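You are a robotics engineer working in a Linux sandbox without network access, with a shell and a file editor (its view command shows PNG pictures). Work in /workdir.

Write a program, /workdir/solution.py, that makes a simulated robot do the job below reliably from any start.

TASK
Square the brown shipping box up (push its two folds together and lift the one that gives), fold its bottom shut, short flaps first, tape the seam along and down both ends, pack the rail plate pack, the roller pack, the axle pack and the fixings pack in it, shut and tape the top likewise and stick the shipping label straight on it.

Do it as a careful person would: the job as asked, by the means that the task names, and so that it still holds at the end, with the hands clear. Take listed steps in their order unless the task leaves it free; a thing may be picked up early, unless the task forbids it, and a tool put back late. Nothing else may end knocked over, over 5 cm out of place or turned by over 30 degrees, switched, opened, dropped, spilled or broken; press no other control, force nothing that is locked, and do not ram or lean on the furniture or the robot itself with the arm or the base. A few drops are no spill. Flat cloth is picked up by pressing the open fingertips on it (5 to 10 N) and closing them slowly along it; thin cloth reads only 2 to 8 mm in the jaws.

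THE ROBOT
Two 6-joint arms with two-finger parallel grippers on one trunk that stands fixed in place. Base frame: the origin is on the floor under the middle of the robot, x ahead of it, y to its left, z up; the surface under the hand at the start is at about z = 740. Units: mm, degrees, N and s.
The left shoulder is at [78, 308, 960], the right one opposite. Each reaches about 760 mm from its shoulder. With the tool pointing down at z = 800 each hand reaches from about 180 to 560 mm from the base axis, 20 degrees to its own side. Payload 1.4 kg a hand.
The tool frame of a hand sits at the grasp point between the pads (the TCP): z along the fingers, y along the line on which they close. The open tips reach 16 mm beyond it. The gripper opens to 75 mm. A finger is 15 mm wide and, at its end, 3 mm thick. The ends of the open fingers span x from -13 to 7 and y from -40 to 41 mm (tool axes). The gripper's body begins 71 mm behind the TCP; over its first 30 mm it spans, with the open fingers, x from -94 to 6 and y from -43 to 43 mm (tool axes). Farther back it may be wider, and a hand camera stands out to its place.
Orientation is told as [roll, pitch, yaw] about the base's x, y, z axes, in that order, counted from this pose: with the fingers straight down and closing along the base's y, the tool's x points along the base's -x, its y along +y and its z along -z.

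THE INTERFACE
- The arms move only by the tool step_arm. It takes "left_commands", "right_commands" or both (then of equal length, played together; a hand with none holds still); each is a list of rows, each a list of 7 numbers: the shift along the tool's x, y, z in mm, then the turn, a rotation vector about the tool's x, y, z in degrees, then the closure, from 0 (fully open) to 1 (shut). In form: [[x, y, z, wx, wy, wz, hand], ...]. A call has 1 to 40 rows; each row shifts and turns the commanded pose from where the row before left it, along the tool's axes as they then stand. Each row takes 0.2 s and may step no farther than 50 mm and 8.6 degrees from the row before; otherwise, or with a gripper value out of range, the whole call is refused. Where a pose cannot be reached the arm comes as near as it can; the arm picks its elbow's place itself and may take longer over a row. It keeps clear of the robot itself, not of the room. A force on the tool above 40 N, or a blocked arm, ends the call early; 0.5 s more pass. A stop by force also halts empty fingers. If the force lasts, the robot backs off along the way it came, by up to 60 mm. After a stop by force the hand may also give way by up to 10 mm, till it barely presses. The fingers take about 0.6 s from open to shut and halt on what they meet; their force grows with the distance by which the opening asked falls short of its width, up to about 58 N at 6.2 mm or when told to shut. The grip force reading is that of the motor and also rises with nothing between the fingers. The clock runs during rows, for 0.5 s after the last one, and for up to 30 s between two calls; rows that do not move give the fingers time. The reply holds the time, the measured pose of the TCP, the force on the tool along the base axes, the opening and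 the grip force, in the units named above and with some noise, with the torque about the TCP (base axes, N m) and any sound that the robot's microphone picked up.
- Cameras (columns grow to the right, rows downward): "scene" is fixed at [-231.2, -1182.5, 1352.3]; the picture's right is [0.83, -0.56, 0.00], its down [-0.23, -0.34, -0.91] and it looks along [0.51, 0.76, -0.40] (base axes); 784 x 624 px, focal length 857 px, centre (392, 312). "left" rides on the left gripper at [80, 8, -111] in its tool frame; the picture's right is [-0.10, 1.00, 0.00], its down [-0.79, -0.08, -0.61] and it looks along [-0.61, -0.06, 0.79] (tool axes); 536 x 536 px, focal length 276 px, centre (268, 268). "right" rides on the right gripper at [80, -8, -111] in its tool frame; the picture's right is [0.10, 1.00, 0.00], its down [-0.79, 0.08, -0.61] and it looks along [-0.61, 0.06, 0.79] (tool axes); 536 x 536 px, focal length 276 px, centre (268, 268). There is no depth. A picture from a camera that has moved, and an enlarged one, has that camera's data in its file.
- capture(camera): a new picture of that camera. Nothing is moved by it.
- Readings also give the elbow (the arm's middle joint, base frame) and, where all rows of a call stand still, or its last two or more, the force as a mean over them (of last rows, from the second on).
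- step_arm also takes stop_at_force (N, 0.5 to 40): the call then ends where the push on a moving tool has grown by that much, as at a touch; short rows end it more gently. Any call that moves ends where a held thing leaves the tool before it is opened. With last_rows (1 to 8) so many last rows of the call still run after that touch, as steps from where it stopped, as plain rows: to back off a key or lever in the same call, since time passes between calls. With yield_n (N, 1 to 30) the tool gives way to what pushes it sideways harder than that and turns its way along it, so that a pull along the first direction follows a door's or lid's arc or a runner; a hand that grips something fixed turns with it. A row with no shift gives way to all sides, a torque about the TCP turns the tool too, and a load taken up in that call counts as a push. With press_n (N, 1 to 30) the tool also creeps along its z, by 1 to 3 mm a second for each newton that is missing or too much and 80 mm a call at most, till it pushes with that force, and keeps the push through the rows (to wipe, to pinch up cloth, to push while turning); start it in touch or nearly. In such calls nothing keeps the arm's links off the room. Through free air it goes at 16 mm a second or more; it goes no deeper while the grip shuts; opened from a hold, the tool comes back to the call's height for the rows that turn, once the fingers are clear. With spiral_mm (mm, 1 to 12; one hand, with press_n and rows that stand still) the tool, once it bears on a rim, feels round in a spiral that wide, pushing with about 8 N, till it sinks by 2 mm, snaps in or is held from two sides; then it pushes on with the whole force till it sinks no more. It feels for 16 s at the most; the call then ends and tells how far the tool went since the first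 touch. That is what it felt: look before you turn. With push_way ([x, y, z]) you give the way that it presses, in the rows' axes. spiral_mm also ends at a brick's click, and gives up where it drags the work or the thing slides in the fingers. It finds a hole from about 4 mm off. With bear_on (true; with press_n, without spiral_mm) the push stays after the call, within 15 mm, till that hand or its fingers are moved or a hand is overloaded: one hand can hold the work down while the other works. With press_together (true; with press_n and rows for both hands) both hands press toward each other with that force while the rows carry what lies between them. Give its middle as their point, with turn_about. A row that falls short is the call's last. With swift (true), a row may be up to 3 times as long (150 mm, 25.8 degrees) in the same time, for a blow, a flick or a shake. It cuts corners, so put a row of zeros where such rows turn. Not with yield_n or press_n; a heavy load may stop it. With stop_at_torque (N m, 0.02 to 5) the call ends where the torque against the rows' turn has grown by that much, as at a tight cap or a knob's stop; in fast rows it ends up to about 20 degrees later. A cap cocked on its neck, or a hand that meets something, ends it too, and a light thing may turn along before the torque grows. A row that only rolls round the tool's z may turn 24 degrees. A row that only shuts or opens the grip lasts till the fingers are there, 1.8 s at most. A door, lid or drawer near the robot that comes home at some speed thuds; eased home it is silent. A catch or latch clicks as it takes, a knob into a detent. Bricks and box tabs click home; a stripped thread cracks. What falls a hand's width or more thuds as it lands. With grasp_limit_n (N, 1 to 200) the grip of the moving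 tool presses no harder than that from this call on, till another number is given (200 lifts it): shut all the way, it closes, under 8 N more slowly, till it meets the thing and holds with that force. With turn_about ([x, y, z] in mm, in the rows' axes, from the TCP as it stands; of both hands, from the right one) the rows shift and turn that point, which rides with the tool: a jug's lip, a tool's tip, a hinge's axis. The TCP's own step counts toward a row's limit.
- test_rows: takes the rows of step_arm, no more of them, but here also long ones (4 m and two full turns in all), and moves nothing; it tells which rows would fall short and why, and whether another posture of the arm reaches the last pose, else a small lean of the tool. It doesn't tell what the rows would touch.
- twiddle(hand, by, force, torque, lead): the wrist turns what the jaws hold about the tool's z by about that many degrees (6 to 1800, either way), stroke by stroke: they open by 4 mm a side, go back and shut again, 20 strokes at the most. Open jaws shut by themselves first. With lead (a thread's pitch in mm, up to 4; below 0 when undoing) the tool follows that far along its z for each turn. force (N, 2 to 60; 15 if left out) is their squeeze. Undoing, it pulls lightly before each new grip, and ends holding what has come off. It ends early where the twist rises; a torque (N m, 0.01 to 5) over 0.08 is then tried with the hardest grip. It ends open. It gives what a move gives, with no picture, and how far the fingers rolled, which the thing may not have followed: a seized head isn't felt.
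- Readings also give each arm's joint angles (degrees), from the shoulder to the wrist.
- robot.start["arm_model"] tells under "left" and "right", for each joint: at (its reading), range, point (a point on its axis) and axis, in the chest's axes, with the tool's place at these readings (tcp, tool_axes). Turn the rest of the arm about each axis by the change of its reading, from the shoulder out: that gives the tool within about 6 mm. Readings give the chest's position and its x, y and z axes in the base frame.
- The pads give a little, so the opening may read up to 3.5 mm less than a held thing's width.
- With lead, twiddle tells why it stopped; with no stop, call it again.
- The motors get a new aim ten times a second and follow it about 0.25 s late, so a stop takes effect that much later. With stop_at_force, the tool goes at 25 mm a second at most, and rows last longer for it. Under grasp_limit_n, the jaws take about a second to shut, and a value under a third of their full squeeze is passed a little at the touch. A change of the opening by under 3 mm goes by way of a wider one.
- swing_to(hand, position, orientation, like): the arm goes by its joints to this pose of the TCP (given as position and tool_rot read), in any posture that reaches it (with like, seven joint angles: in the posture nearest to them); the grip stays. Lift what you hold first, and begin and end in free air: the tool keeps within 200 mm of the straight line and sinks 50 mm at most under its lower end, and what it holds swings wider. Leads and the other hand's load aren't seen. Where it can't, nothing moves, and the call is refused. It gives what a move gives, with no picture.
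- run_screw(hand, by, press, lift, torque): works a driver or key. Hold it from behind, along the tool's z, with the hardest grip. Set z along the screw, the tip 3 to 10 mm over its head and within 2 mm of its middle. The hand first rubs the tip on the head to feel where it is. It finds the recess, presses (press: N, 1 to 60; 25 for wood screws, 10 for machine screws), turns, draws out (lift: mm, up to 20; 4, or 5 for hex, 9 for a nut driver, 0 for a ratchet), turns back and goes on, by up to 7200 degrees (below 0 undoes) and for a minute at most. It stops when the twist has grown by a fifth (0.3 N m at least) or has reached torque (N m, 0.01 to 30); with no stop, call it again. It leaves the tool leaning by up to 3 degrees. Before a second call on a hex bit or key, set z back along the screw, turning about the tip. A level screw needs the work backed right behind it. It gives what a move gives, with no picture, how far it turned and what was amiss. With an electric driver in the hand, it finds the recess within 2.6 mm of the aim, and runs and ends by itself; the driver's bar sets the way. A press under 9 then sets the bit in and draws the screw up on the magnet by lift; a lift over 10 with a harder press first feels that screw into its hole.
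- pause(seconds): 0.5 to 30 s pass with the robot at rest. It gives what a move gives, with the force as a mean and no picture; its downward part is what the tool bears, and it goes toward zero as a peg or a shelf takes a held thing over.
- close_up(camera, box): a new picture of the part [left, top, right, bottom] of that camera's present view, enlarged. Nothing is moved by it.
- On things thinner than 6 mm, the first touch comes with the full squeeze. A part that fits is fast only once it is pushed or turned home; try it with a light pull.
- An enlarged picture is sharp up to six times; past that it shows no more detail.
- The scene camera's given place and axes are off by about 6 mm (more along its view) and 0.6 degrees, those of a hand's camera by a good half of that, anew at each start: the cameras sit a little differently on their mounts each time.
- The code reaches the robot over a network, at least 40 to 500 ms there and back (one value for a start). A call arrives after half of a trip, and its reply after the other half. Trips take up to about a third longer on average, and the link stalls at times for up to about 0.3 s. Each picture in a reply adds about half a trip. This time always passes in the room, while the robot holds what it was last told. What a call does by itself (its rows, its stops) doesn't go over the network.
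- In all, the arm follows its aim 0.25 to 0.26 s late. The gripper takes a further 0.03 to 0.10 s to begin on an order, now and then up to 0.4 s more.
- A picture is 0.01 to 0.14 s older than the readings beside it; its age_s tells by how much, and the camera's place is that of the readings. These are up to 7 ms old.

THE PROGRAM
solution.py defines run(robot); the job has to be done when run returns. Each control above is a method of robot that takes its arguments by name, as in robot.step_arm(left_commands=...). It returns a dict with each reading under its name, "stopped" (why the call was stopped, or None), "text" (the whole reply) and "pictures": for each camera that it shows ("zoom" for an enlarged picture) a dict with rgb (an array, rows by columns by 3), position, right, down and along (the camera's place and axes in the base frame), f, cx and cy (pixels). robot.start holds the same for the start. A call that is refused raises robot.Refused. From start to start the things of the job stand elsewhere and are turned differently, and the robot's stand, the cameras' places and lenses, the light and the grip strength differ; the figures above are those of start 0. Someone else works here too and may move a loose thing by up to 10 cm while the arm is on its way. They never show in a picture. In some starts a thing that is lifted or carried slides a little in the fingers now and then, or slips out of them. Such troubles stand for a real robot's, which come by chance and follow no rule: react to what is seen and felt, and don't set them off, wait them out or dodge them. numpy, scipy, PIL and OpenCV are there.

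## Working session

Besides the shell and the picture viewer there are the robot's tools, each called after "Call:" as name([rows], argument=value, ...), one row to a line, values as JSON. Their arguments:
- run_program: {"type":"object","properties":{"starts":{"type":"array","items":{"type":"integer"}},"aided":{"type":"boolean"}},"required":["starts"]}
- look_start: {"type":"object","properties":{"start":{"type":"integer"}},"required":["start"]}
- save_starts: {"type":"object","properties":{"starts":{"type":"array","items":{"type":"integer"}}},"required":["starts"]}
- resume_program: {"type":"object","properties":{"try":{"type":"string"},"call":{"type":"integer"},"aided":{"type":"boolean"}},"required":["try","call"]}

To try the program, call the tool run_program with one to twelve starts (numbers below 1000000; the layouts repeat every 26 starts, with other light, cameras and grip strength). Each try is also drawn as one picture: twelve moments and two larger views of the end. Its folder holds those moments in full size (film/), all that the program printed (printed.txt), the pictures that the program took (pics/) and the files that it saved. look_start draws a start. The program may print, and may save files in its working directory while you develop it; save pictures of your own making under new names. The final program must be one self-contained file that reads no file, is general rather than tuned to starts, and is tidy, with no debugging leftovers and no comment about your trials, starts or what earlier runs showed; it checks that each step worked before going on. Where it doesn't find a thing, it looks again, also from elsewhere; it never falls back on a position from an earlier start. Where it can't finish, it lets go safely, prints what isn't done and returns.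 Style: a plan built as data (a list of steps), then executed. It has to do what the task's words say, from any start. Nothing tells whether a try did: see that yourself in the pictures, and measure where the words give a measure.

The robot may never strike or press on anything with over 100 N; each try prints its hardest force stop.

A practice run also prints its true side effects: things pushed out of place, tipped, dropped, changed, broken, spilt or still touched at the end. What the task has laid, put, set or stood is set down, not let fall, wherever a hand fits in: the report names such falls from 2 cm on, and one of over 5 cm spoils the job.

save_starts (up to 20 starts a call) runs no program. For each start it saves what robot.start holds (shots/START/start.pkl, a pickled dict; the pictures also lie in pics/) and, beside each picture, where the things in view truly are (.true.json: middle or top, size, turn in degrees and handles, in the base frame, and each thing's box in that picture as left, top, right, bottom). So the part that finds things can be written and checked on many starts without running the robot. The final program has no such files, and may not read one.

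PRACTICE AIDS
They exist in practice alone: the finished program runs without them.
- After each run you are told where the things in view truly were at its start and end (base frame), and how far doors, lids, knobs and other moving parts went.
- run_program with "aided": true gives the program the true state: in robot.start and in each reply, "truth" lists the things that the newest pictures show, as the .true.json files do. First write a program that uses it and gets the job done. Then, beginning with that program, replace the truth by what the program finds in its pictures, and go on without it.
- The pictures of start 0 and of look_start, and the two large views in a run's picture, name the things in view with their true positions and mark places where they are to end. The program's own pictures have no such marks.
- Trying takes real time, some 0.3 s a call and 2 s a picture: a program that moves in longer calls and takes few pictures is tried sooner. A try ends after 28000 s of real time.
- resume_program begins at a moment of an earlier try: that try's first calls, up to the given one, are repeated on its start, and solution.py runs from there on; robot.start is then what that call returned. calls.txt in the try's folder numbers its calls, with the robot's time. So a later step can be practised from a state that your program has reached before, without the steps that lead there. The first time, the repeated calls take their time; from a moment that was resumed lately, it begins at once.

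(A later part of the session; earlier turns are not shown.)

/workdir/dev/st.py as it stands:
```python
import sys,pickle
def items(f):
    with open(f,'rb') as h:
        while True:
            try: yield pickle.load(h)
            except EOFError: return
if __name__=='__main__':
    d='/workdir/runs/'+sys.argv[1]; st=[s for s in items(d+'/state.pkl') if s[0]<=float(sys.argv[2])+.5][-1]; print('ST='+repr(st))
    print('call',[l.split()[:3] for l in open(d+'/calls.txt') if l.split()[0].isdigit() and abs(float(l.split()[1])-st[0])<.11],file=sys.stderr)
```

```bash
cd /workdir && cat src/n_tape.py
```

```text
# ---------------------------------------------------------------- taping
# Upright, the gun can be worked only with the hand's camera toward its nose; so that the hand can take it that way round,
# it is first turned on the table with the other grip.

ROLLER, TAPE_LEG = 12.0, 49.0


def handle_grip(side, at, tilt):
    return pose((at, 36, 0), tool_axes((sin(tilt), 0, -cos(tilt)), side * EY))


WORKING_GRIP = handle_grip(-1, -190, 10)


def gun_load(grip):
    return Load("gun", grip, 4.5, (-115, 45, 0), GUN_BALLS)


def grip_handle(job, grip):
    rig, scene, right = job.rig, job.scene, job.rig.right
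    last = scene.gun
    rig.travel(right, last @ grip @ pose(-70 * EZ), scene.blocks(), 70)
    if strayed(last, see_gun(job, roam=False), 20, 8):
        raise Trouble("the tape gun is no longer where it was")
    rig.move({right: rig.settle(right, scene.gun @ grip @ pose(-45 * EZ)) @ scene.gun @ grip}, rest=1)
    if not 14 < rig.grip(right, 200) < 28:
        raise Trouble("the fingers have missed the tape gun's handle")


def sliding_grip(job, *guns):
    """The grip, with the camera toward the handle's end, that suits some places of the gun, and its room."""
    blocks = job.scene.blocks("gun")
    numbers, room = best_posture(job.rig.right, lambda *grip: [(gun @ handle_grip(1, *grip), blocks) for gun in guns], [(-265, -200, -190), (-20, 25, 44)], 70, tries=50)
    return handle_grip(1, *numbers), room


def draw_gun_nearer(job):
    """Hooks the shut fingers behind the handle and pulls it in."""
    rig, scene, right = job.rig, job.scene, job.rig.right
    gun, blocks = scene.gun, scene.blocks("gun")
    way = np.sign(apply(inverse(gun), ARM_BASE["right"])[1] - 36)

    def hooking(pulled, up, *lean):
        return tip_at(apply(gun, (-255, 36 + way * pulled, up - 15)), pointing(*lean))

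    lean = choose(right, lambda *lean: [(hooking(*stage, *lean), blocks) for stage in ((-45, 60), (-45, 0), (45, 0))], [(-10, 25, 45), (-45, -25, 10), (-150, 0, 150)])
    rig.travel(right, hooking(-45, 60, *lean), scene.blocks(), 0)
    if strayed(gun, see_gun(job, roam=False), 12, 4):
        raise Trouble("the tape gun is no longer where it was")
    rig.move({right: [hooking(*stage, *lean) for stage in ((-45, 0), (45, 0), (20, 0), (10, 70))]}, speed=50, rest=1)
    see_gun(job)


def slide_gun(job, goal):
    """Slides and turns the gun on the table."""
    rig, scene, right = job.rig, job.scene, job.rig.right
    if sliding_grip(job, scene.gun)[1] < 0:
        draw_gun_nearer(job)
    grip, room = sliding_grip(job, scene.gun, goal)
    if room < -8:
        raise Trouble("the tape gun is out of reach")
    grip_handle(job, grip)
    scene.gun = goal
    rig.move({right: goal @ grip}, rest=2)
    rig.settle(right, goal @ grip)
    rig.jaws(right, 70)
    rig.move({right: goal @ grip @ pose(-80 * EZ)}, rest=1)
    see_gun(job)


def room_to_take(job, gun):
    tool, blocks = gun @ WORKING_GRIP, job.scene.blocks("gun")
    return posture_room(job.rig.right, [(stage, blocks) for stage in (tool, tool @ pose(-70 * EZ), shifted(tool, 90 * EZ))], 70)


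def take_gun(job):
    rig, scene, right = job.rig, job.scene, job.rig.right
    if room_to_take(job, scene.gun) < 4:
        places = sorted(itertools.product(range(365, 486, 20), range(-595, -454, 20), (30, 40, 50, 60)), key=lambda place: norm(vec(*place) - (425, -535, 40)))
        slide_gun(job, first_with_room([flat_pose(x, y, TABLE + GUN_HEIGHT, yaw) @ pose(-WORKING_GRIP[:3, 3]) for x, y, yaw in places if x > scene.front_edge + 30],
                                       lambda gun: clearances(moved_balls(gun, GUN_BALLS), scene.blocks("gun", "table")).min() - 20,
                                       lambda gun: room_to_take(job, gun) - 6))
    grip_handle(job, WORKING_GRIP)
    right.load = gun_load(WORKING_GRIP)
    rig.move({right: shifted(scene.gun @ WORKING_GRIP, 90 * EZ)}, rest=1)


def check_gun_in_hand(job):
    right = job.rig.right
    grip = find_in_hand(job.eyes.shoot(right), "gun", GUN_RED, right.load.grip)
    if grip is None:
        raise Trouble("the tape gun has slipped")
    right.load = gun_load(grip)
    if strayed(grip, WORKING_GRIP, 25, 8):
        raise Trouble("the tape gun has turned in the fingers")


def lay_gun_down(job):
    rig, scene, right = job.rig, job.scene, job.rig.right
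    tool = scene.gun @ pose(right.load.grip[:3, 3], WORKING_GRIP[:3, :3])
    rig.travel(right, shifted(tool, (70 + 3 * gap(right.load.grip, WORKING_GRIP)[1]) * EZ), scene.blocks("gun"))
    rig.move({right: tool}, speed=60, rest=1)
    right.load = Load()
    rig.move({right: tool}, rest=2)
    rig.jaws(right, 70)
    rig.move({right: tool @ pose(-80 * EZ)}, rest=1)
    see_gun(job)


def roller_pose(along, height, tilt):
    """The upright gun's pose in the box's frame."""
    nose, blade = -EZ * cos(tilt) - EX * sin(tilt), EX * cos(tilt) - EZ * sin(tilt)
    return pose((along, 0, height), np.column_stack([nose, blade, np.cross(nose, blade)]))


class Stroke:
    """Leads the gun's roller along the seam's plane and keeps it straight."""

    def __init__(self, job):
        self.rig, self.scene, self.trim = job.rig, job.scene, np.zeros(4)

    def tool(self, along, height, tilt):
        axes = from_rotvec(self.trim[1:]) @ roller_pose(along, height, tilt)[:3, :3]
        return self.scene.box.frame @ pose((along, self.trim[0], height), axes) @ self.rig.right.load.grip

    def roll(self, *stages, also=()):
        """Each stage is a place along the box, a height, a tilt, and the force along the box and upward; tells where the roller is."""
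        right, frame, path = self.rig.right, self.scene.box.frame, []
        gun = inverse(right.load.grip)
        for along, height, tilt, push, lift in stages:
            path.append(right.pressing(self.tool(along, height, tilt), frame[:3, :3] @ (push, 0, lift), gun[:3, 3]))
        self.rig.move({right: path, **dict(also)}, speed=50, spin=20, rest=1)
        asked, got = (inverse(frame) @ tool @ gun for tool in (self.tool(*stages[-1][:3]), self.rig.at(right)))
        askew = to_rotvec(from_rotvec(-self.trim[1:]) @ asked[:3, :3] @ got[:3, :3].T)
        self.trim = np.clip(self.trim * (0.6, 0.85, 0.85, 0.85) + 0.6 * vec(-got[1, 3], *askew), -10, 10)
        return got[:3, 3]


def hold_seam(job):
    """The open left fingers press both long flaps down."""
    rig, box, left = job.rig, job.scene.box, job.rig.left

    def over(height, along, lean):
        return box.frame @ tip_at((along, 0, box.top + height), pointing(lean, 0, -90))

    manner = choose(left, lambda *manner: [(over(75, *manner), job.scene.blocks("gun", "box"))], [(-75, -60, -55), (24, 28, 45)], 70, tries=30)
    rig.travel(left, over(75, *manner), job.scene.blocks("gun"), 70)
    trim = rig.settle(left, over(75, *manner))
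    rig.move({left: trim @ over(42, *manner)})
    left.opening = 44
    rig.move({left: left.pressing(trim @ over(0, *manner), -15 * EZ)}, rest=2)
    box.upper.update(far=90.0, near=90.0)


def gun_tilt(along):
    return ramp(-along, (-130, -15, 125), (10, 5, -54))


def way_off(box):
    """The stages in which the roller leaves the left end wall, so that the tape parts on the blade."""
    wall, low = END_WALL + ROLLER, box.top - TAPE_LEG
    return [(-wall, low, -54), (-wall - 50, low, -35), (-wall - 78, low + 58, -20)]


def pinning_pose(box, height, along, across, *lean):
    return box.frame @ touching(vec(along, across, box.top + height), EZ, pointing(*lean))


def plan_pinning(job, box, tries):
    """Where and how the left hand can hold the box down beside the seam while the gun passes, and its room."""
    stages = [(along, box.top + ROLLER, gun_tilt(along)) for along in (25, -20, -70, -120)] + way_off(box)
    guns = [box.frame @ roller_pose(*stage) for stage in stages]
    swept = np.vstack([balls for gun in guns for balls in (job.rig.right.shape(gun @ WORKING_GRIP, 20)[0], moved_balls(gun, GUN_BALLS))])
    blocks = job.scene.blocks("box", "gun") + box.blocks(far=90, near=90)
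    return best_posture(job.rig.left, lambda *pin: [(pinning_pose(box, height, *pin), blocks, swept) for height in (0, 25)],
                        [(-50, -25, 40), (50, 64, 76), (0, 30, 50), (-48, -30, 0), (-120, -30, 120)], tries=tries)


def roll_tape_on(job):
    """Rolls the tape up the right end wall, along the seam and down the left end wall, and cuts it there."""
    rig, scene, box = job.rig, job.scene, job.scene.box
    left, right = rig.arms
    stroke, blocks = Stroke(job), scene.blocks("box", "gun") + box.blocks(far=90, near=90)
    wall, top, low = END_WALL + ROLLER, box.top + ROLLER, box.top - TAPE_LEG
    pin, room = plan_pinning(job, box, 200)
    if room < -12:
        raise Trouble("the left hand has no room to hold the box")

    def pinning(height):
        return pinning_pose(box, height, *pin)

    hold_seam(job)
    rig.travel(right, stroke.tool(wall + 45, low + 10, 10), blocks)
    check_gun_in_hand(job)
    box = expect_box(job)
    stroke.roll((wall + 15, low, 10, 0, 0))
    stroke.roll((wall + 10, low, 10, 0, 0))
    stroke.roll((wall, low, 10, -5, 0))
    felt = stroke.roll((wall, top - 40, 10, -5, 0))[0]
    for height in (-17, *range(-5, 40, 6)):
        if stroke.roll((wall, top + height, 10, -5, 0))[0] < felt - 6:
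            break
    else:
        raise Trouble("the roller does not climb the box's edge")
    if stroke.roll((108, top, 10, 0, 0), (108, top, 10, 0, -7))[2] < top - 8:
        raise Trouble("the roller has missed the top of the box")
    for along in (85, 55, 25):
        stroke.roll((along, top, gun_tilt(along), 0, -7))
    rig.move({left: [rig.at(left), shifted(rig.at(left), 30 * EZ)]})
    rig.travel(left, pinning(25), blocks, 0)
    rig.move({left: [pinning(0), left.pressing(pinning(0), -12 * EZ)]}, speed=70)
    for along in (-10, -45, -80, -110, -128):
        stroke.roll((along, top, gun_tilt(along), 0, -7))
    for along in (-140, -148, -156, -164):
        if stroke.roll((along, top - 8, -54, 0, -3))[2] < top - 9:
            break
    else:
        raise Trouble("the roller does not get over the box's far end")
    bracing = {left: left.pressing(pinning(0), -16 * EZ - 3.5 * box.frame[:3, 0])}
    too_high = 0.0
    for down, push in ((22, 0), (22, 0), (24, 4.5), (36, 4.5), (TAPE_LEG + 2, 4.5)):
        too_high += stroke.roll((-wall, box.top - down - too_high, -54, push, -push / 4), also=bracing if push else ())[2] - box.top + down
        if too_high > 30:
            raise Trouble("the roller does not go down the box's far end")
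    rig.move({right: [stroke.tool(*stage) for stage in way_off(box)], left: left.pressing(pinning(0), -12 * EZ)})
    rig.move({left: [pinning(0), pinning(25)]})


def taped(pictures, box):
    """Whether pictures show a strip that differs from the card on both its sides, along both halves of the seam and down both ends."""
    stretches = [(box.frame, [(u * end, 0, box.top + 2) for u in range(10, 115, 8)]) for end in (1, -1)]
    stretches += [(box.flap(side, 0), [(CARD + 1, 0, -down) for down in range(4, 30, 3)]) for side in SIDES]

    def shows(picture, frame, line):
        points = apply(frame, [np.add(line, v * EY) for v in (-45, -11, 11, 45)])
        seen = picture.sees(points.reshape(-1, 3), box.blocks(far=90, near=90)).reshape(4, -1).all(axis=0)
        shades = np.log(sample(picture.rgb, picture.project(points)[0]) + 5)
        differs = np.linalg.norm(shades[1:3] - shades[::3].mean(axis=0), axis=2).min(axis=0) > 0.08
        return np.mean(seen & differs) > 0.65

    return all(any(shows(picture, *stretch) for picture in pictures) for stretch in stretches)


def seam_is_taped(job):
    box = job.scene.box
    pictures = [peer(job, arm, apply(box.frame, (90 * arm.outward, 0, box.top)), arm.outward * box.frame[:3, 0] + 0.8 * EZ) for arm in job.rig.arms]
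    box = see_box(job, pictures + [job.eyes.shoot()])
    return any(taped(pictures + more, box) for more in views(job, []))


def tape_seam(job):
    upper = job.scene.box.upper
    if min(upper["far"], upper["near"]) < 35:
        fold_long_flaps(job)
    elif min(upper["far"], upper["near"]) > 80 and seam_is_taped(job):
        return
    take_gun(job)
    roll_tape_on(job)
    lay_gun_down(job)
    if not seam_is_taped(job):
        raise Trouble("the tape does not run along the whole seam and down both ends")


def set_box_askew(job):
    """Puts the box where, and turned so that, one hand can work along its seam while the other holds it."""
    scene, box = job.scene, job.scene.box
    ends = [roller_pose(END_WALL + 60, box.top - TAPE_LEG, 10), *(roller_pose(*stage) for stage in way_off(box)[1:])]
    gun, blocks = np.vstack([moved_balls(end, GUN_BALLS) for end in ends]), scene.blocks("box", "table", "gun")
    carry_box(job, first_with_room(box_places(scene, (380, -150, -57), range(-45, 31, 15), (0, -5, -10, 4)),
                                   lambda place: clearances(moved_balls(place, gun), blocks).min() - 10,
                                   lambda place: posture_room(job.rig.right, [(place @ end @ WORKING_GRIP, blocks) for end in ends], 20) + 5,
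                                   lambda place: carry_stages(scene, box, place, False)[1] - 6,
                                   lambda place: plan_pinning(job, box.moved(place), 50)[1] + 12,
                                   lambda place: plan_carry(job, box, place, False)[2]))
```

View /workdir/runs/063_start54/film.png

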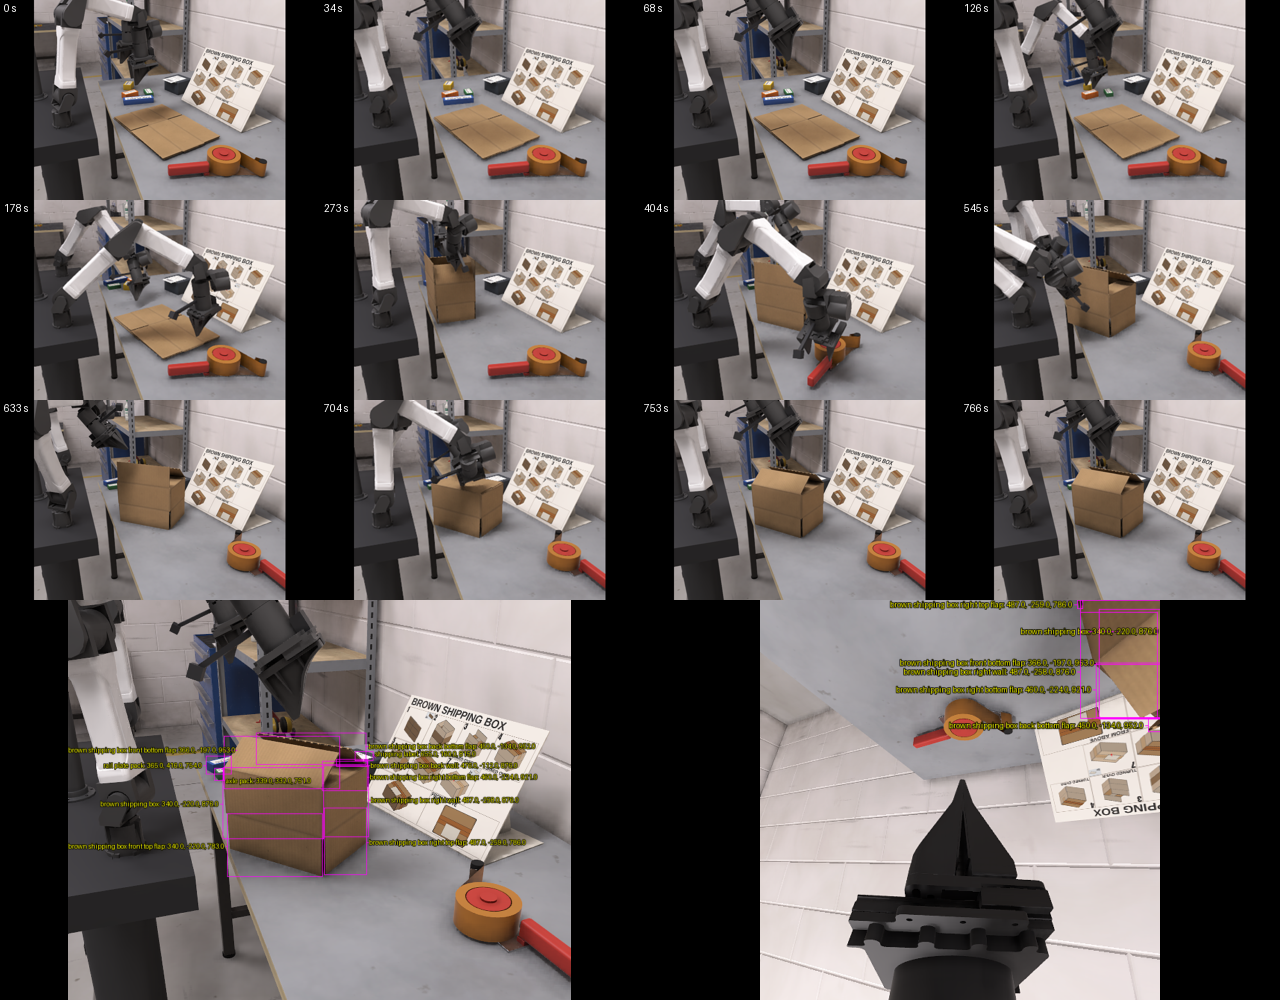

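```bash
cd /workdir && cat dev/mv.sh; dev/mv.sh 063_start54 425 502 170; awk '$1>=495' runs/063_start54/log.txt | cut -c1-150 | head -40
```

```text
#!/bin/bash
# dev/mv.sh RUN T0 T1
awk -v a=$2 -v b=$3 '$1>=a && $1<=b' /workdir/runs/$1/moves.txt | cut -c1-${4:-170}
425 hold_seam L -60,1,225 F2,0,1 | b93/93/54/1 430,-121,876,-46
428 hold_seam L -70,3,187 F0,0,16 | W88 b93/93/90/1 t1/?/8/? 426,-122,876,-46
435 travel R 181,0,157 F1,0,-3 
435   in_hand  gun -1,0,-1 0,1,0
435   box 2 T1 422,-124,-48 s0 90,90,90,90 err -4,-2,-2 q0.65/1.6 W88 b93/93/90/1 t1/?/8/?
438 roll R 152,1,143 F1,1,-3 
438 roll R 146,1,142 F2,0,-3 
441 roll R 124,-4,144 F5,0,-3 
442 roll R 123,-2,154 F4,0,-6 | t1/?/9/? 425,-122,876,-47
443 roll R 122,-1,177 F5,0,-5 | 425,-121,876,-47
445 roll R 122,-1,189 F5,0,-5 
446 roll R 62,-11,208 F-1,0,-3 
449 roll R 107,9,201 F0,1,2 
450 roll R 95,1,202 F1,1,2 
451 roll R 67,3,202 F3,3,3 
453 roll R 35,1,201 F1,1,3 
455 roll_tape L -69,16,220 F1,0,0 
459 travel L -40,68,220 F0,0,0 | t?/?/9/? 426,-121,876,-47
461 roll_tape L -41,69,188 F1,1,13 | t1/?/9/? r90 425,-121,876,-47
463 roll R -5,-3,199 F1,0,2 
466 roll R -43,-5,197 F1,1,3 
469 roll R -73,-4,198 F0,0,3 
471 roll R -101,-5,197 F1,0,2 
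472 roll R -119,-4,197 F1,-1,2 
474 roll R -138,3,191 F-1,1,-2 | 426,-121,876,-47
475 roll R -143,8,170 F0,0,-4 
476 roll R -143,2,167 F-1,0,-4 
477 roll R -133,-4,166 F-3,-1,-4 L -49,66,187 F0,0,12 | W92 431,-125,876,-46
478 roll R -133,-3,153 F-5,0,-4 L -49,66,187 F0,-2,12 
480 roll R -133,-2,139 F-5,0,-3 L -49,66,187 F0,0,13 
482 roll_tape R -214,9,203 F1,-1,-5 L -44,67,188 F-1,0,11 | b93/93/89/1
484 roll_tape L -41,66,217 F0,0,-2 | W91 b93/93/53/1 t1/?/6/? 426,-130,876,-46
498 travel R 328,-257,182 F1,0,0  heard: thud
498 !! sound travel heard: thud
498 !! Trouble: stopped in row 25 (right hand): the held thing left the tool; the commanded pose is now the measured one @tape_seam>lay_gun_down>travel>move
498 == let_go (882)
500 let_go L -41,66,217 F-1,-1,1 R 328,-257,182 F1,-1,0 
501 jaws R 327,-257,183 F0,0,-1 
498 !! sound travel heard: thud
498 !! Trouble: stopped in row 25 (right hand): the held thing left the tool; the commanded pose is now the measured one @tape_seam>lay_gun_down>trave
498 == let_go (882)
510 == look_again (893)
510   box 3 T1 427,-126,-48 s-2 90,90,55,0 err 1,4,-1 q0.55/1.7 W91 b93/93/53/1 t1/0/?/1
510 == see_gun (898)
510   gun 3 683,-438,96  q0.95/3.3
510 == see_pack rail plate (900)
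510   pack 3 rail 366,419,25 err -2,-3,4 q0.17/9.5
510 == see_pack roller (901)
510   pack 3 roll 477,393,12 err -3,1,0 q0.90/2.2
510 == see_pack axle (902)
510   pack 3 axle 347,340,-177 err 5,2,-4 q0.38/12.7
510 == see_pack fixings (904)
510   pack 3 fixi 420,304,64 err -2,-1,1 q1.00/2.1
510 == carry_box [[   0.5    0.8    0.   380. ]
 [  -0.8    0.5    0.  -150. ]
 [   0.     0.     1.   740. ]
 [   0.     0.     0.     1. ]] (904)
525   box 2 T1 428,-129,-46 s-2 90,90,51,0 err 2,1,1 q0.86/1.9 W91 b93/93/53/1 t1/0/?/1
534   box 2 T1 387,-147,-54 s-2 90,90,50,0 err 6,-4,0 q0.84/2.1 W87 b93/92/53/1 t1/0/?/?
534 == tape_seam (937)
547   box 2 T1 377,-150,-56 s0 90,90,0,0 err -3,-7,-2 q0.70/3.3 W87 b93/92/53/1 t1/?/?/0
594   box 2 T1 446,-106,-42 s0 90,90,43,53 err 2,3,-2 q0.76/1.7 W87 b93/92/53/1 t1/?/7/0
594   choose right -39 45,-45,85
594 !! Trouble: the right arm has no room for this @tape_seam>take_gun>slide_gun>draw_gun_nearer
594 == let_go (1020)
602 == look_again (1027)
602   box 3 T1 447,-106,-42 s0 90,90,53,0 err 3,4,-1 q0.44/1.8 W87 b93/92/53/1 t1/?/?/0
602 == see_gun (1032)
602   gun 3 682,-440,95  q0.96/3.2
602 == see_pack rail plate (1033)
602   pack 3 rail 367,417,28 err -2,-5,7 q0.02/14.9
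602 == see_pack roller (1035)
602   pack 3 roll 477,395,13 err -3,2,1 q0.90/2.2
602 == see_pack axle (1036)
602   pack 3 NONE q0.32/11.5 ['axle']
602   pack 3 NONE q0.32/11.5 ['axle']
614   pack 3 NONE q0.35/11.5 ['axle']
620   pack 6 NONE q0.35/9.7 ['axle']
```

```bash
cd /workdir && cat src/m_flaps.py; dev/mv.sh 063_start54 331 400 170
```

```text
# ---------------------------------------------------------------- folding the flaps

FINGER_EDGES = [(vec(x, 3 * side, 16), vec(slope_x, slope_y * side, -1))
                for x, slope_x, slope_y in ((7, 0, 0.32), (-8, -0.6, 0.2)) for side in (1, -1)]
# Two leans and a roll, as a long flap begins to fold and as it ends; with other rolls its edge would catch in the fingers' hollow.
LONG_POSTURES = {"far": [(15, 39, 55), (-15, -4, 25), (-70, -42, -15), (20, 34, 50), (0, 11, 30), (-35, -12, 15)],
                 "near": [(-10, 10, 35), (10, 28, 45), (-115, -75, -48), (15, 25, 45), (20, 35, 45), (-10, 20, 50)]}


def divider(box, at=0.0, above=0.0):
    """An imagined wall across the top of the box that keeps two hands apart."""
    return block(box.frame, (at - 3, -200, box.top + above), (at + 3, 200, box.top + 200))


def on_flap(rig, box, arm, name):
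    """How far a flap is folded, to judge by the fingertips on it, and how far they are from its crease."""
    out, _, up = apply(inverse(box.flap(name, 0)), rig.tip(arm))
    return heading((up, -out)) + heading((math.hypot(out, up), 7)), math.hypot(out, up)


def spread_long_flaps(job):
    """Bends both long flaps outward, against each other, so that the short ones can pass between them."""
    rig, box = job.rig, job.scene.box

    def inside(arm, out, up, force, *lean):
        tool = box.frame @ tip_at((18 * arm.outward, -out * arm.outward, box.top + up), pointing(*arm.outward * vec(*lean)))
        return arm.pressing(tool, -force * arm.outward * box.frame[:3, 1])

    blocks, leans = job.scene.blocks("box") + box.blocks(far=-15, near=-15) + [divider(box)], {}
    for arm in rig.arms:
        leans[arm] = choose(arm, lambda *lean: [(inside(arm, *stage, 0, *lean), blocks) for stage in ((52, 105), (52, 62), (100, 58))], [(-50, -35, -20), (-20, 0, 10), (60, 88, 110)])
        rig.travel(arm, inside(arm, 52, 105, 0, *leans[arm]), job.scene.blocks(), 0)
    for stages in ([(52, 62, 0), (82, 62, 0), (100, 58, 3.5)], [(70, 62, 0), (60, 110, 0)]):
        rig.move({arm: [inside(arm, *stage, *leans[arm]) for stage in stages] for arm in rig.arms}, speed=60, rest=6)


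def short_flap_pose(box, arm, angle, away, early, late, lean_y, roll, aside):
    flap = box.flap(arm.side, angle)
    axes = box.frame[:3, :3] @ pointing(-arm.outward * ramp(angle, (0, 120), (early, late)), lean_y, roll * arm.outward)
    return touching(apply(flap, (CARD + away, aside, ramp(angle, (0, 60, 140), (58, 62, 70)))), flap[:3, 0], axes)


def fold_short_flaps(job):
    """Bends both short flaps deep into the box, against each other, so that they come to rest level."""
    rig, box = job.rig, job.scene.box
    blocks, postures = job.scene.blocks("box") + [divider(box)], {}
    for arm in rig.arms:
        checks = [(angle, away, blocks + box.blocks(**{arm.side: angle})) for angle, away in ((140, 0), (90, 0), (0, 0), (0, 35))]
        postures[arm] = choose(arm, lambda *posture: [(short_flap_pose(box, arm, angle, away, *posture), near) for angle, away, near in checks],
                               [(30, 40, 55), (18, 26, 36), (-8, 5, 20), (45, 85, 100), (-25, 0, 25)])
        rig.travel(arm, short_flap_pose(box, arm, 0, 35, *postures[arm]), job.scene.blocks(), 0)
    box = expect_box(job)

    def bend(stages):
        rig.move({arm: [arm.pressing(short_flap_pose(box, arm, angle, away, *postures[arm]), -force * box.flap(arm.side, angle)[:3, 0])
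                        for angle, away, force in stages] for arm in rig.arms}, rest=1)

    def reached():
        return min(on_flap(rig, box, arm, arm.side)[0] for arm in rig.arms)

    bend([(angle, 0, angle * 0.06) for angle in range(0, 41, 10)])
    if reached() < 15:
        bend([(0, 0, 0), (0, 35, 0)])
        spread_long_flaps(job)
        raise Trouble("a short flap is held back")
    bend([(angle, 0, ramp(angle, (90, 110), (2.4, 3.5))) for angle in range(50, 141, 10)])
    bend([(140, 0, 6)])
    rig.wait(12)
    deepest = reached()
    bend([(120, 0, 0), (100, 0, 0), (80, 0, 0), (60, 0, 0), (40, 40, 0)])
    box.upper.update(left=SHORT_REST, right=SHORT_REST)
    box.skew = 0.0
    see_box(job)
    if deepest < 120:
        raise Trouble("a short flap has not gone down far enough")


def long_flap_pose(box, arm, name, angle, away, depth, along, *posture):
    """The pose in which the side of the fingers bears on a long flap's edge, and the way in which they push it."""
    early, late = np.reshape(posture, (2, 3))
    lean_x, lean_y, roll = early + ramp(angle, (15, 90), (0, 1)) * (late - early * (1, 1, 0))
    axes = box.frame[:3, :3] @ pointing(-arm.outward * lean_x, lean_y, roll)
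    wall, flap = box.flap(name, 0)[:3, :3], box.flap(name, angle)
    slope = max(angle, *(heading((wall.T @ axes @ way)[::-2] * (1, -1)) for _, way in FINGER_EDGES))
    normal = wall @ vec(cos(slope), 0, sin(slope))
    corner = min((corner for corner, _ in FINGER_EDGES), key=lambda corner: normal @ axes @ corner)
    edge = apply(flap, (CARD, 0, FLAP)) + along * box.frame[:3, 0]
    return tip_at(edge + wall @ vec(sin(slope), 0, -cos(slope)) * depth + away * normal, axes, corner), -normal


def plan_long_flap(job, arm, name, along, *others):
    box, blocks = job.scene.box, job.scene.blocks("box")
    checks = [(angle, away, depth, blocks + box.blocks(**{name: angle}) + [divider(box, -60 * arm.outward, 90)] * (angle > 80))
              for angle, away, depth in ((0, 0, 20), (90, 0, 20), (0, 25, 20), (15, 0, 36), (50, 0, 20))]

    def cases(*posture):
        for angle, away, depth, near in checks:
            tool, push = long_flap_pose(box, arm, name, angle, away, depth, along, *posture)
            too_steep = max(0.0, -push[2] - sin(32)) if angle == 0 else 0.0
            yield shifted(tool, -EZ * (200 * too_steep + 20 * (too_steep > 0))), near, *others

    posture = choose(arm, cases, LONG_POSTURES[name], tries=200)
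    return lambda angle, away=0, depth=20: long_flap_pose(job.scene.box, arm, name, angle, away, depth, along, *posture)


def push_long_flap(job, arm, name, way, brace):
    """Folds a long flap with no more force than it takes; brace gives the other hand's pose for the force to be met.

    Tells how far from the flap's edge the fingertips end up."""
    rig, box = job.rig, job.scene.box
    other, force, angle = rig.other(arm), 3.5, ramp(box.upper[name], (10, 50), (0, 40))
    depth = 20 + angle / 6
    rig.move({arm: [way(angle, 15, depth)[0], way(angle, 0, depth)[0]], other: brace(np.zeros(3))}, speed=70, rest=1)
    frame, anchor = box.frame, rig.tip(other)
    for _ in range(20):
        push = way(min(angle + 6, 90))[1] * force
        rig.move({arm: arm.pressing(way(min(angle + ramp(force, (7, 10), (12, 5)), 92), 0, depth)[0], push), other: brace(-level(push))}, speed=70, rest=1)
        box.frame = shifted(frame, frame[:3, 1] * (frame[:3, 1] @ (rig.tip(other) - anchor)))
        before, (angle, radius) = angle, on_flap(rig, box, arm, name)
        force = min(16.0 if angle - before < 22 else 4.5, max(2.5, force + ramp(angle - before, (2, 10, 14, 22), (1.8, 0, 0, -1.8))))
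        if radius > FLAP or angle > 105:
            break
        if angle > 86:
            box.upper[name] = 90.0
            return FLAP - radius
    rig.move({arm: [rig.at(arm), shifted(rig.at(arm), (TABLE + box.top + FLAP + 10 - rig.tip(arm)[2]) * EZ)], other: brace(np.zeros(3))})
    raise Trouble("the %s flap does not fold" % name)


def fold_long_flaps(job):
    """The left hand folds the far flap while the right backs the box, then holds it down while the right folds the near one."""
    rig, scene, box = job.rig, job.scene, job.scene.box
    left, right = rig.arms
    blocks = scene.blocks()
    far = plan_long_flap(job, left, "far", -20)
    swept = np.vstack([left.shape(far(angle)[0], 0)[0] for angle in (0, 50, 90)])
    wall = box.flap("near", 0)

    def backing(away, *lean):
        return touching(apply(wall, (CARD + away, -20, -14)), wall[:3, 0], box.frame[:3, :3] @ pointing(*lean))

    lean = choose(right, lambda *lean: [(backing(away, *lean), blocks, swept) for away in (0, 30)], [(-50, -15, 10), (40, 52, 65), (-90, 0, 90)])
    box.upper["far"] = 90.0
    near = plan_long_flap(job, right, "near", 15, left.shape(far(90)[0], 0)[0])
    box.upper["far"] = 0.0
    rig.travel(right, backing(30, *lean), blocks, 0)
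    rig.travel(left, far(0, 25)[0], blocks, 0)
    box = expect_box(job)
    for last in (False, True):
        depth = push_long_flap(job, left, "far", far, lambda force: right.pressing(backing(0, *lean), force))
        if depth > 18 or last:  # nearer to the seam the fingers would be in the other flap's way
            break
        rig.move({left: [far(angle, away, depth)[0] for angle, away in ((80, 0), (65, 0), (50, 0), (40, 15))]})
    down = far(90, 0, depth)[0]
    rig.move({left: left.pressing(down, -18 * EZ), right: backing(25, *lean)})
    rig.travel(right, near(0, 24)[0], scene.blocks())
    holds = {left: (far, depth), right: (near, push_long_flap(job, right, "near", near, lambda force: left.pressing(down, 1.2 * force - 18 * EZ)))}
    rig.move({arm: arm.pressing(way(90, 0, depth)[0], -600 / (FLAP - depth) * EZ) for arm, (way, depth) in holds.items()})
    rig.wait(15)
    rig.move({arm: [way(angle, away, depth)[0] for angle, away in ((70, 0), (50, 0), (45, 30))] for arm, (way, depth) in holds.items()}, rest=2)
    box.upper.update(far=LONG_REST, near=LONG_REST)
    box = see_box(job)
    if min(box.upper["far"], box.upper["near"]) < 40:
        raise Trouble("a long flap springs back too far")


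331 travel L -22,127,259 F0,0,1 
331   box 2 T1 381,-156,-56 s0 90,90,0,0 err -4,-9,-2 q0.97/3.1 W87 b93/93/-1/-1 t0/?/?/0
333 push_long L -21,103,248 F2,1,0 R -20,-81,174 F1,0,0 | b93/93/1/-1 388,-144,876,-55
334 push_long L -17,88,252 F-2,4,2 R -19,-80,174 F0,-4,0 | b93/93/10/-1 r88 390,-145,879,-56
335 push_long L -16,83,253 F1,7,2 R -19,-81,175 F-1,-6,1 | b93/93/13/-1 t0/?/?/-1 390,-146,880,-56
337 push_long L -16,79,253 F-1,6,1 R -19,-80,175 F-1,-7,1 | b93/93/16/-1
338 push_long L -18,68,250 F-4,5,1 R -19,-80,175 F0,-6,0 | b93/93/27/-1 t0/?/?/0 r90 391,-145,878,-56
339 push_long L -22,36,242 F2,2,4 R -19,-80,175 F-2,-4,-1 | b93/93/51/-1 t0/?/?/2 391,-145,876,-56
340 push_long L -19,32,228 F1,2,4 R -18,-81,176 F1,-1,-1 | b93/93/61/-1 390,-145,876,-56
341 push_long L -18,30,219 F-1,1,3 R -17,-81,176 F-1,1,0 | b93/93/68/-1 t?/?/0/2
342 push_long L -18,26,206 F0,3,4 R -18,-81,176 F0,-2,-2 | b93/93/78/-1
343 push_long L -18,24,193 F1,2,4 R -17,-81,175 F1,0,-1 | b93/93/89/-1
345 fold_long L -21,25,188 F0,1,13 R -17,-106,173 F2,1,1 | b93/93/90/-1
352 travel R 11,-119,248 F1,0,1 | t0/?/0/? r90
353 push_long R 10,-98,247 F0,0,0 L -21,26,188 F1,0,12 
354 push_long R 13,-75,251 F0,-2,2 L -20,21,189 F-1,3,12 | b93/93/90/6 390,-146,876,-56
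356 push_long R 12,-68,239 F0,-2,1 L -20,30,188 F0,2,11 | t0/?/2/? 393,-144,876,-56
357 push_long R 11,-69,236 F0,-6,1 L -20,25,189 F0,2,11 | b93/93/90/10
358 push_long R 10,-66,230 F-1,-6,2 L -20,27,189 F1,5,13 | b93/93/90/11 t0/?/3/? 394,-143,876,-56
359 push_long R 11,-68,222 F-1,-7,2 L -20,27,189 F0,5,11 | t0/?/4/? 395,-142,876,-56
360 push_long R 10,-68,218 F0,-8,4 L -20,27,189 F1,5,11 | b93/93/90/10 t?/?/5/-2 397,-141,876,-56
361 push_long R 11,-68,215 F-1,-8,3 L -20,27,189 F1,6,12 | b93/93/90/11 t?/?/6/-3 398,-140,876,-56
362 push_long R 12,-67,211 F0,-8,4 L -19,25,189 F0,7,10 | b93/93/90/12 t?/?/7/-3 400,-139,876,-55
363 push_long R 13,-61,204 F0,-7,6 L -20,30,188 F1,5,10 | b93/93/90/13 t?/?/11/-5 405,-136,876,-55
364 push_long R 15,-52,198 F0,-12,10 L -21,35,187 F0,5,11 | b93/93/90/14 t?/?/17/-6 416,-128,874,-54
366 push_long R 15,-49,192 F2,-13,17 L -24,39,186 F-1,4,12 | b93/93/90/12 t?/?/18/-14 425,-118,873,-52
367 fold_long L -23,25,189 F-2,0,8 R 17,-114,128 F1,1,0 | b93/93/90/1 t?/?/12/1 420,-123,876,-51
385 fold_long L -19,73,258 F-2,0,-1 R 12,-99,221 F0,1,-1 | b93/93/53/1 t?/?/6/0 430,-120,876,-46
385   box 2 T1 431,-117,-48 s0 90,90,41,53 err 1,3,-1 q0.77/1.7 W87 b93/93/53/1 t?/?/6/0
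385 == tape_seam (703)
390 travel R 322,-294,80 F-1,0,0 | t?/?/6/?
390   gun 3 645,-630,-10 err 2,0,0 q0.69/2.0
393 settle R 333,-289,55 F-1,-1,1 
395 grip_hand R 347,-280,14 F-1,0,0 
397 grip R 348,-279,15 F0,0,1 
400 slide_gun R 307,-288,16 F0,0,0 
400 settle R 305,-289,15 F0,-1,-2 
```

```bash
cd /workdir && cat dev/v.py; for r in 70 72 93; do echo "## $r"; grep -E "gun|thud" runs/063_start$r/log.txt | grep -v "== see_gun" | cut -c1-120 | head -24; done
```

```text
# offline replay of the finders: exec(open('dev/v.py').read()); for t,name,args in vcalls('057_start28','find_gun'): ...
exec(open('/workdir/dev/off.py').read())
import json,os,pickle
from st import items
RUN=[None]
def load_picture(d):
    fs=sorted((f for f in glob.glob('/workdir/runs/%s/pics/*.png'%RUN[0]) if '/000_' not in f),key=lambda f:int(os.path.basename(f).split('_')[0])); f=fs[d['index']]
    data=json.load(open(f[:-3]+'json')); data['rgb']=cv2.imread(f)[...,::-1].copy()
    arm=None
    if d['side']!='scene': arm=Arm(d['side']); arm.set_errors(d['errors'])
    p=Picture(data,d['cast'],arm,np.vstack([ARM_FEET,d['balls']])); p.camera=d['camera']; p.file=f; return p
def unplain(o):
    if isinstance(o,tuple):
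        if o[0]=='np': return np.array(o[1]) if o[1]!=[] else np.zeros((0,4))
        if o[0]=='Picture': return load_picture(unplain(o[1]))
        x=object.__new__(globals()[o[0]]); x.__dict__.update(unplain(o[1])); return x
    if isinstance(o,dict): return {k:unplain(v) for k,v in o.items()}
    return [unplain(v) for v in o] if isinstance(o,list) else o
def vcalls(run,name=None,t0=0,t1=1e9):
    RUN[0]=run
    for it in items('/workdir/runs/%s/vision.pkl'%run):
        if (name is None or it[1]==name) and t0-.5<=it[0]<=t1+.5: RUN[0]=run; yield it[0],it[1],unplain(list(it[2:]))
def state(run,t):
    st=[s for s in items('/workdir/runs/%s/state.pkl'%run) if s[0]<=t+.5][-1]
    arms,scene,casts,errors,gauge=unplain(list(st[1:]))
    for k,v in Scene().__dict__.items(): scene.__dict__.setdefault(k,v)
    g=object.__new__(Rig); g.left,g.right=g.arms=Arm('left'),Arm('right'); g.command,g.aim,g.squeeze={},{},{}
    for A,(c,a,s,o,l,e) in zip(g.arms,arms): g.command[A],g.aim[A],g.squeeze[A],A.opening,A.load=c,a,s,o,l; A.set_errors(e)
    g.at=lambda A:g.aim[A]
    return NS(rig=g,scene=scene,time=st[0])
def show(ims,cols=3,w=520,labels=None,out='tmp/m1.png'): montage(ims,'/workdir/'+out,cols,w,labels)
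I=lambda v: ','.join('%d' % round(x) for x in v)
def call_picture(run,call):
    t=[float(l.split()[1]) for l in open('/workdir/runs/%s/calls.txt'%run) if l.split()[0]==str(call)][0]
    st=[s for s in items('/workdir/runs/%s/state.pkl'%run) if s[0]<=t+.01][-1]; job=state(run,st[0]-.49)
    eyes=object.__new__(Eyes); eyes.rig=job.rig; _,_,eyes.casts,eyes.errors,_=unplain(list(st[1:]))
    k=[int(l.split()[0]) for l in open('/workdir/runs/%s/calls.txt'%run) if 'capture' in l or 'close_up' in l].index(call); f=sorted((f for f in glob.glob('/workdir/runs/%s/pics/*.png'%run) if '/000_' not in f),key=lambda f:int(os.path.basename(f).split('_')[0]))[k]; data=json.load(open(f[:-3]+'json')); data['rgb']=cv2.imread(f)[...,::-1].copy()
    arm=min((None,*job.rig.arms),key=lambda A: norm(vec(*data['position'])-((job.rig.at(A)@MOUNTS[A.side])[:3,3] if A else (-231,-1182,1352))))
    p=eyes.picture(data,arm); p.file=f; return job,p
## 70
72   gun 15 513,-618,10 err 0,0,0 q0.94/1.9
164   gun 3 513,-618,10 err -1,0,0 q0.98/2.2
487   gun 2 513,-620,10 err -1,-1,0 q0.80/2.0
508 !! sound travel heard: thud
519   gun 3 651,-383,110  q0.94/5.1
568   gun 2 NONE q0.02/14.3 []
568   gun 3 656,-382,109 err 2,5,-1 q0.77/5.8
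578   gun 2 NONE q0.54/9.8 []
578   gun 3 652,-404,103 err 1,4,0 q0.90/3.5
578 !! Trouble: the tape gun is out of reach @tape_seam>take_gun>slide_gun
590   gun 3 650,-405,103  q0.95/3.6
618   gun 2 650,-405,104 err 1,3,1 q0.92/3.2
626   gun 2 NONE q0.29/11.3 []
626   gun 3 651,-424,90 err 3,4,3 q0.88/4.9
626 !! Trouble: the tape gun is out of reach @tape_seam>take_gun>slide_gun
637   gun 3 654,-427,88 err 1,3,1 q0.94/3.3
663   gun 2 655,-427,88 err 2,3,1 q0.94/3.2
671   gun 2 670,-459,65 err 2,2,1 q0.95/3.1
671 !! Trouble: the tape gun is out of reach @tape_seam>take_gun>slide_gun
680   gun 3 668,-460,64  q0.95/2.8
707   gun 2 669,-459,65 err 1,2,1 q0.95/3.1
715   gun 1 NONE q0.63/8.4 []
715   gun 3 670,-496,38 err -1,1,0 q0.94/2.1
721   gun 3 670,-497,38 err -1,0,0 q0.94/1.8
## 72
73   gun 15 775,-666,6  q0.94/2.1
192   gun 3 775,-664,5  q0.98/2.5
466   gun 3 775,-665,5 err 0,3,0 q0.93/2.0
482   gun 2 599,-443,40 err 2,1,1 q0.92/3.1
490   gun 2 600,-441,40 err 3,1,1 q0.97/2.0
516   in_hand  gun 0,0,-1 0,0,0
580   gun 2 622,-424,40 err 3,0,0 q1.00/2.2
589   gun 3 620,-422,40 err 2,2,0 q0.89/2.2
648   gun 2 622,-422,41 err 3,2,1 q0.98/2.0
670 !! sound travel heard: thud
680   gun 3 NONE q0.20/9.3 []
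680   gun 3 NONE q0.19/9.7 []
689   gun 3 NONE q0.20/9.2 []
695   gun 6 NONE q0.23/6.5 []
707   gun 9 NONE q0.26/5.5 []
720   gun 12 NONE q0.28/4.3 []
720 !! Trouble: the tape gun is not to be seen @see_gun>seek
778   gun 2 NONE q0.00/15.0 []
778   gun 3 NONE q0.14/12.2 []
778 !! Trouble: the tape gun is not to be seen @tape_seam>take_gun>grip_handle>see_gun>seek
790   gun 3 NONE q0.20/9.3 []
790   gun 3 NONE q0.18/9.4 []
798   gun 3 NONE q0.18/9.2 []
805   gun 6 NONE q0.15/3.8 []
## 93
84   gun 15 695,-514,13 err 3,1,1 q0.95/1.0
415   gun 3 695,-515,13 err 3,0,1 q0.96/2.0
433   gun 2 595,-436,40 err 3,0,0 q0.98/1.9
442   gun 1 595,-440,40 err 3,-3,0 q1.00/1.5
470   in_hand  gun -3,0,-1 0,3,0
550   gun 1 600,-439,40 err 3,-4,0 q1.00/1.5
561   gun 3 599,-433,40 err 2,1,0 q0.98/2.1
632   gun 3 600,-436,40 err 3,-1,0 q0.96/1.7
662   in_hand  gun -1,0,0 0,0,0
743   gun 1 604,-436,40 err 3,-4,0 q1.00/1.5
754   gun 3 604,-430,40 err 2,1,0 q0.97/2.1
824   gun 3 605,-433,40 err 3,-2,0 q0.94/1.8
854   in_hand  gun -1,0,0 0,2,0
862 !! sound roll heard: thud
875   gun 3 837,-303,101  q0.89/4.9
1014   gun 3 840,-303,100  q0.90/4.1
1447 !! Trouble: the right arm has no room for this @tape_seam>take_gun>slide_gun>draw_gun_nearer
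1458   gun 3 837,-303,101  q0.88/4.7
1458 !! Trouble: the right arm has no room for this @tape_seam>take_gun>slide_gun>draw_gun_nearer
1467   gun 3 837,-303,101  q0.88/4.6
1467 !! Trouble: the right arm has no room for this @tape_seam>take_gun>slide_gun>draw_gun_nearer
1477   gun 3 837,-303,101  q0.86/4.7
1477 !! Trouble: the right arm has no room for this @tape_seam>take_gun>slide_gun>draw_gun_nearer
1487   gun 3 837,-303,101  q0.87/4.6
```

View /workdir/runs/063_start72/film.png

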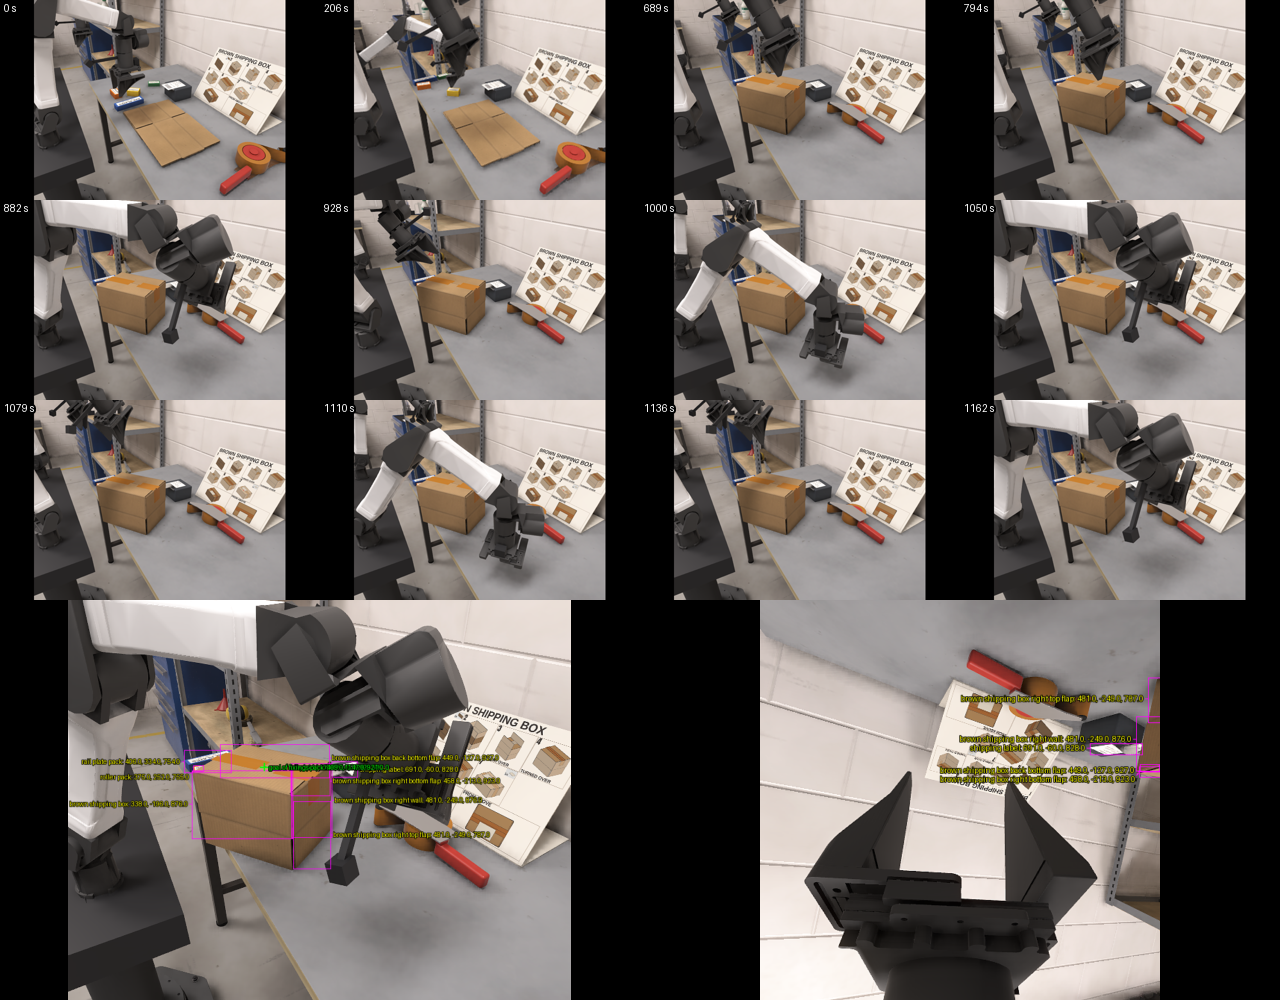

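```bash
cd /workdir && for d in runs/05[789]_* runs/06[013]_*; do f=$d/log.txt; [ -f $f ] || continue; e=$(grep -E "held thing left|has turned in|has slipped" $f | sed -E 's/ !! Trouble: stopped in (row [0-9]+) \((.).*@/ \1 \2 /; s/!! Trouble: the//; s/>move//; s/tape_seam>//; s/clear_work_place>//' | cut -c1-60 | tr '\n' '|'); n=$(grep -c "in_hand  gun" $f); echo "$(basename $d) end=$(tail -1 $f | cut -d' ' -f1) strokes=$n $e"; done
```

```text
057_start28 end=429 strokes=0 
057_start39 end=450 strokes=1 422 row 1 r roll_tape_on>roll|
057_start42 end=402 strokes=0 
057_start48 end=498 strokes=1 
058_start29 end=157 strokes=0 
058_start31 end=723 strokes=1 
058_start32 end=653 strokes=1 
058_start33 end=937 strokes=1 
058_start34 end=920 strokes=1 
058_start35 end=632 strokes=1 
059_start32 end=524 strokes=0 
060_start30 end=471 strokes=0 
060_start36 end=1256 strokes=5 
060_start37 end=493 strokes=0 418 row 6 r take_gun|
060_start38 end=487 strokes=0 113 row 4 l set_pack_aside>take_pack|
060_start40 end=815 strokes=1 
060_start41 end=602 strokes=0 
060_start52 end=996 strokes=2 
060_start53 end=1295 strokes=5 672 row 4 l put_in_box>take_pack|946 row 29 r lay_gun_down>travel|
061_start43 end=2113 strokes=2 727 row 1 l square_box>set_pack_aside>travel|
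061_start44 end=1394 strokes=2 409 row 7 r roll_tape_on>travel|
061_start45 end=1180 strokes=2 
061_start46 end=219 strokes=0 118 row 8 l set_pack_aside>travel|
061_start47 end=793 strokes=1 
061_start49 end=180 strokes=0 
061_start50 end=1052 strokes=2 
061_start51 end=981 strokes=2 
061_start64 end=1277 strokes=3 
061_start67 end=1016 strokes=2 
063_start54 end=766 strokes=1 498 row 25 r lay_gun_down>travel|
063_start55 end=1211 strokes=2 692 row 10 l put_in_box>travel|800 row 3 l put_in_box>set_pack_aside>travel|
063_start56 end=985 strokes=2 
063_start57 end=1026 strokes=2 
063_start58 end=1137 strokes=2 806  fixings pack has turned in the fingers @put_in_box>chec|
063_start69 end=1147 strokes=2 
063_start70 end=1417 strokes=2 154 row 4 r set_pack_aside>take_pack|508 row 17 r roll_tape_on>travel|
063_start72 end=1161 strokes=1 178  axle pack has turned in the fingers @set_pack_aside>che|670 row 15 r roll_tape_on>travel|
063_start73 end=1127 strokes=2 
063_start75 end=1188 strokes=2 
063_start90 end=496 strokes=0 
063_start93 end=1506 strokes=3 862 row 7 r roll_tape_on>roll|1003 row 1 l put_in_box>travel|
```

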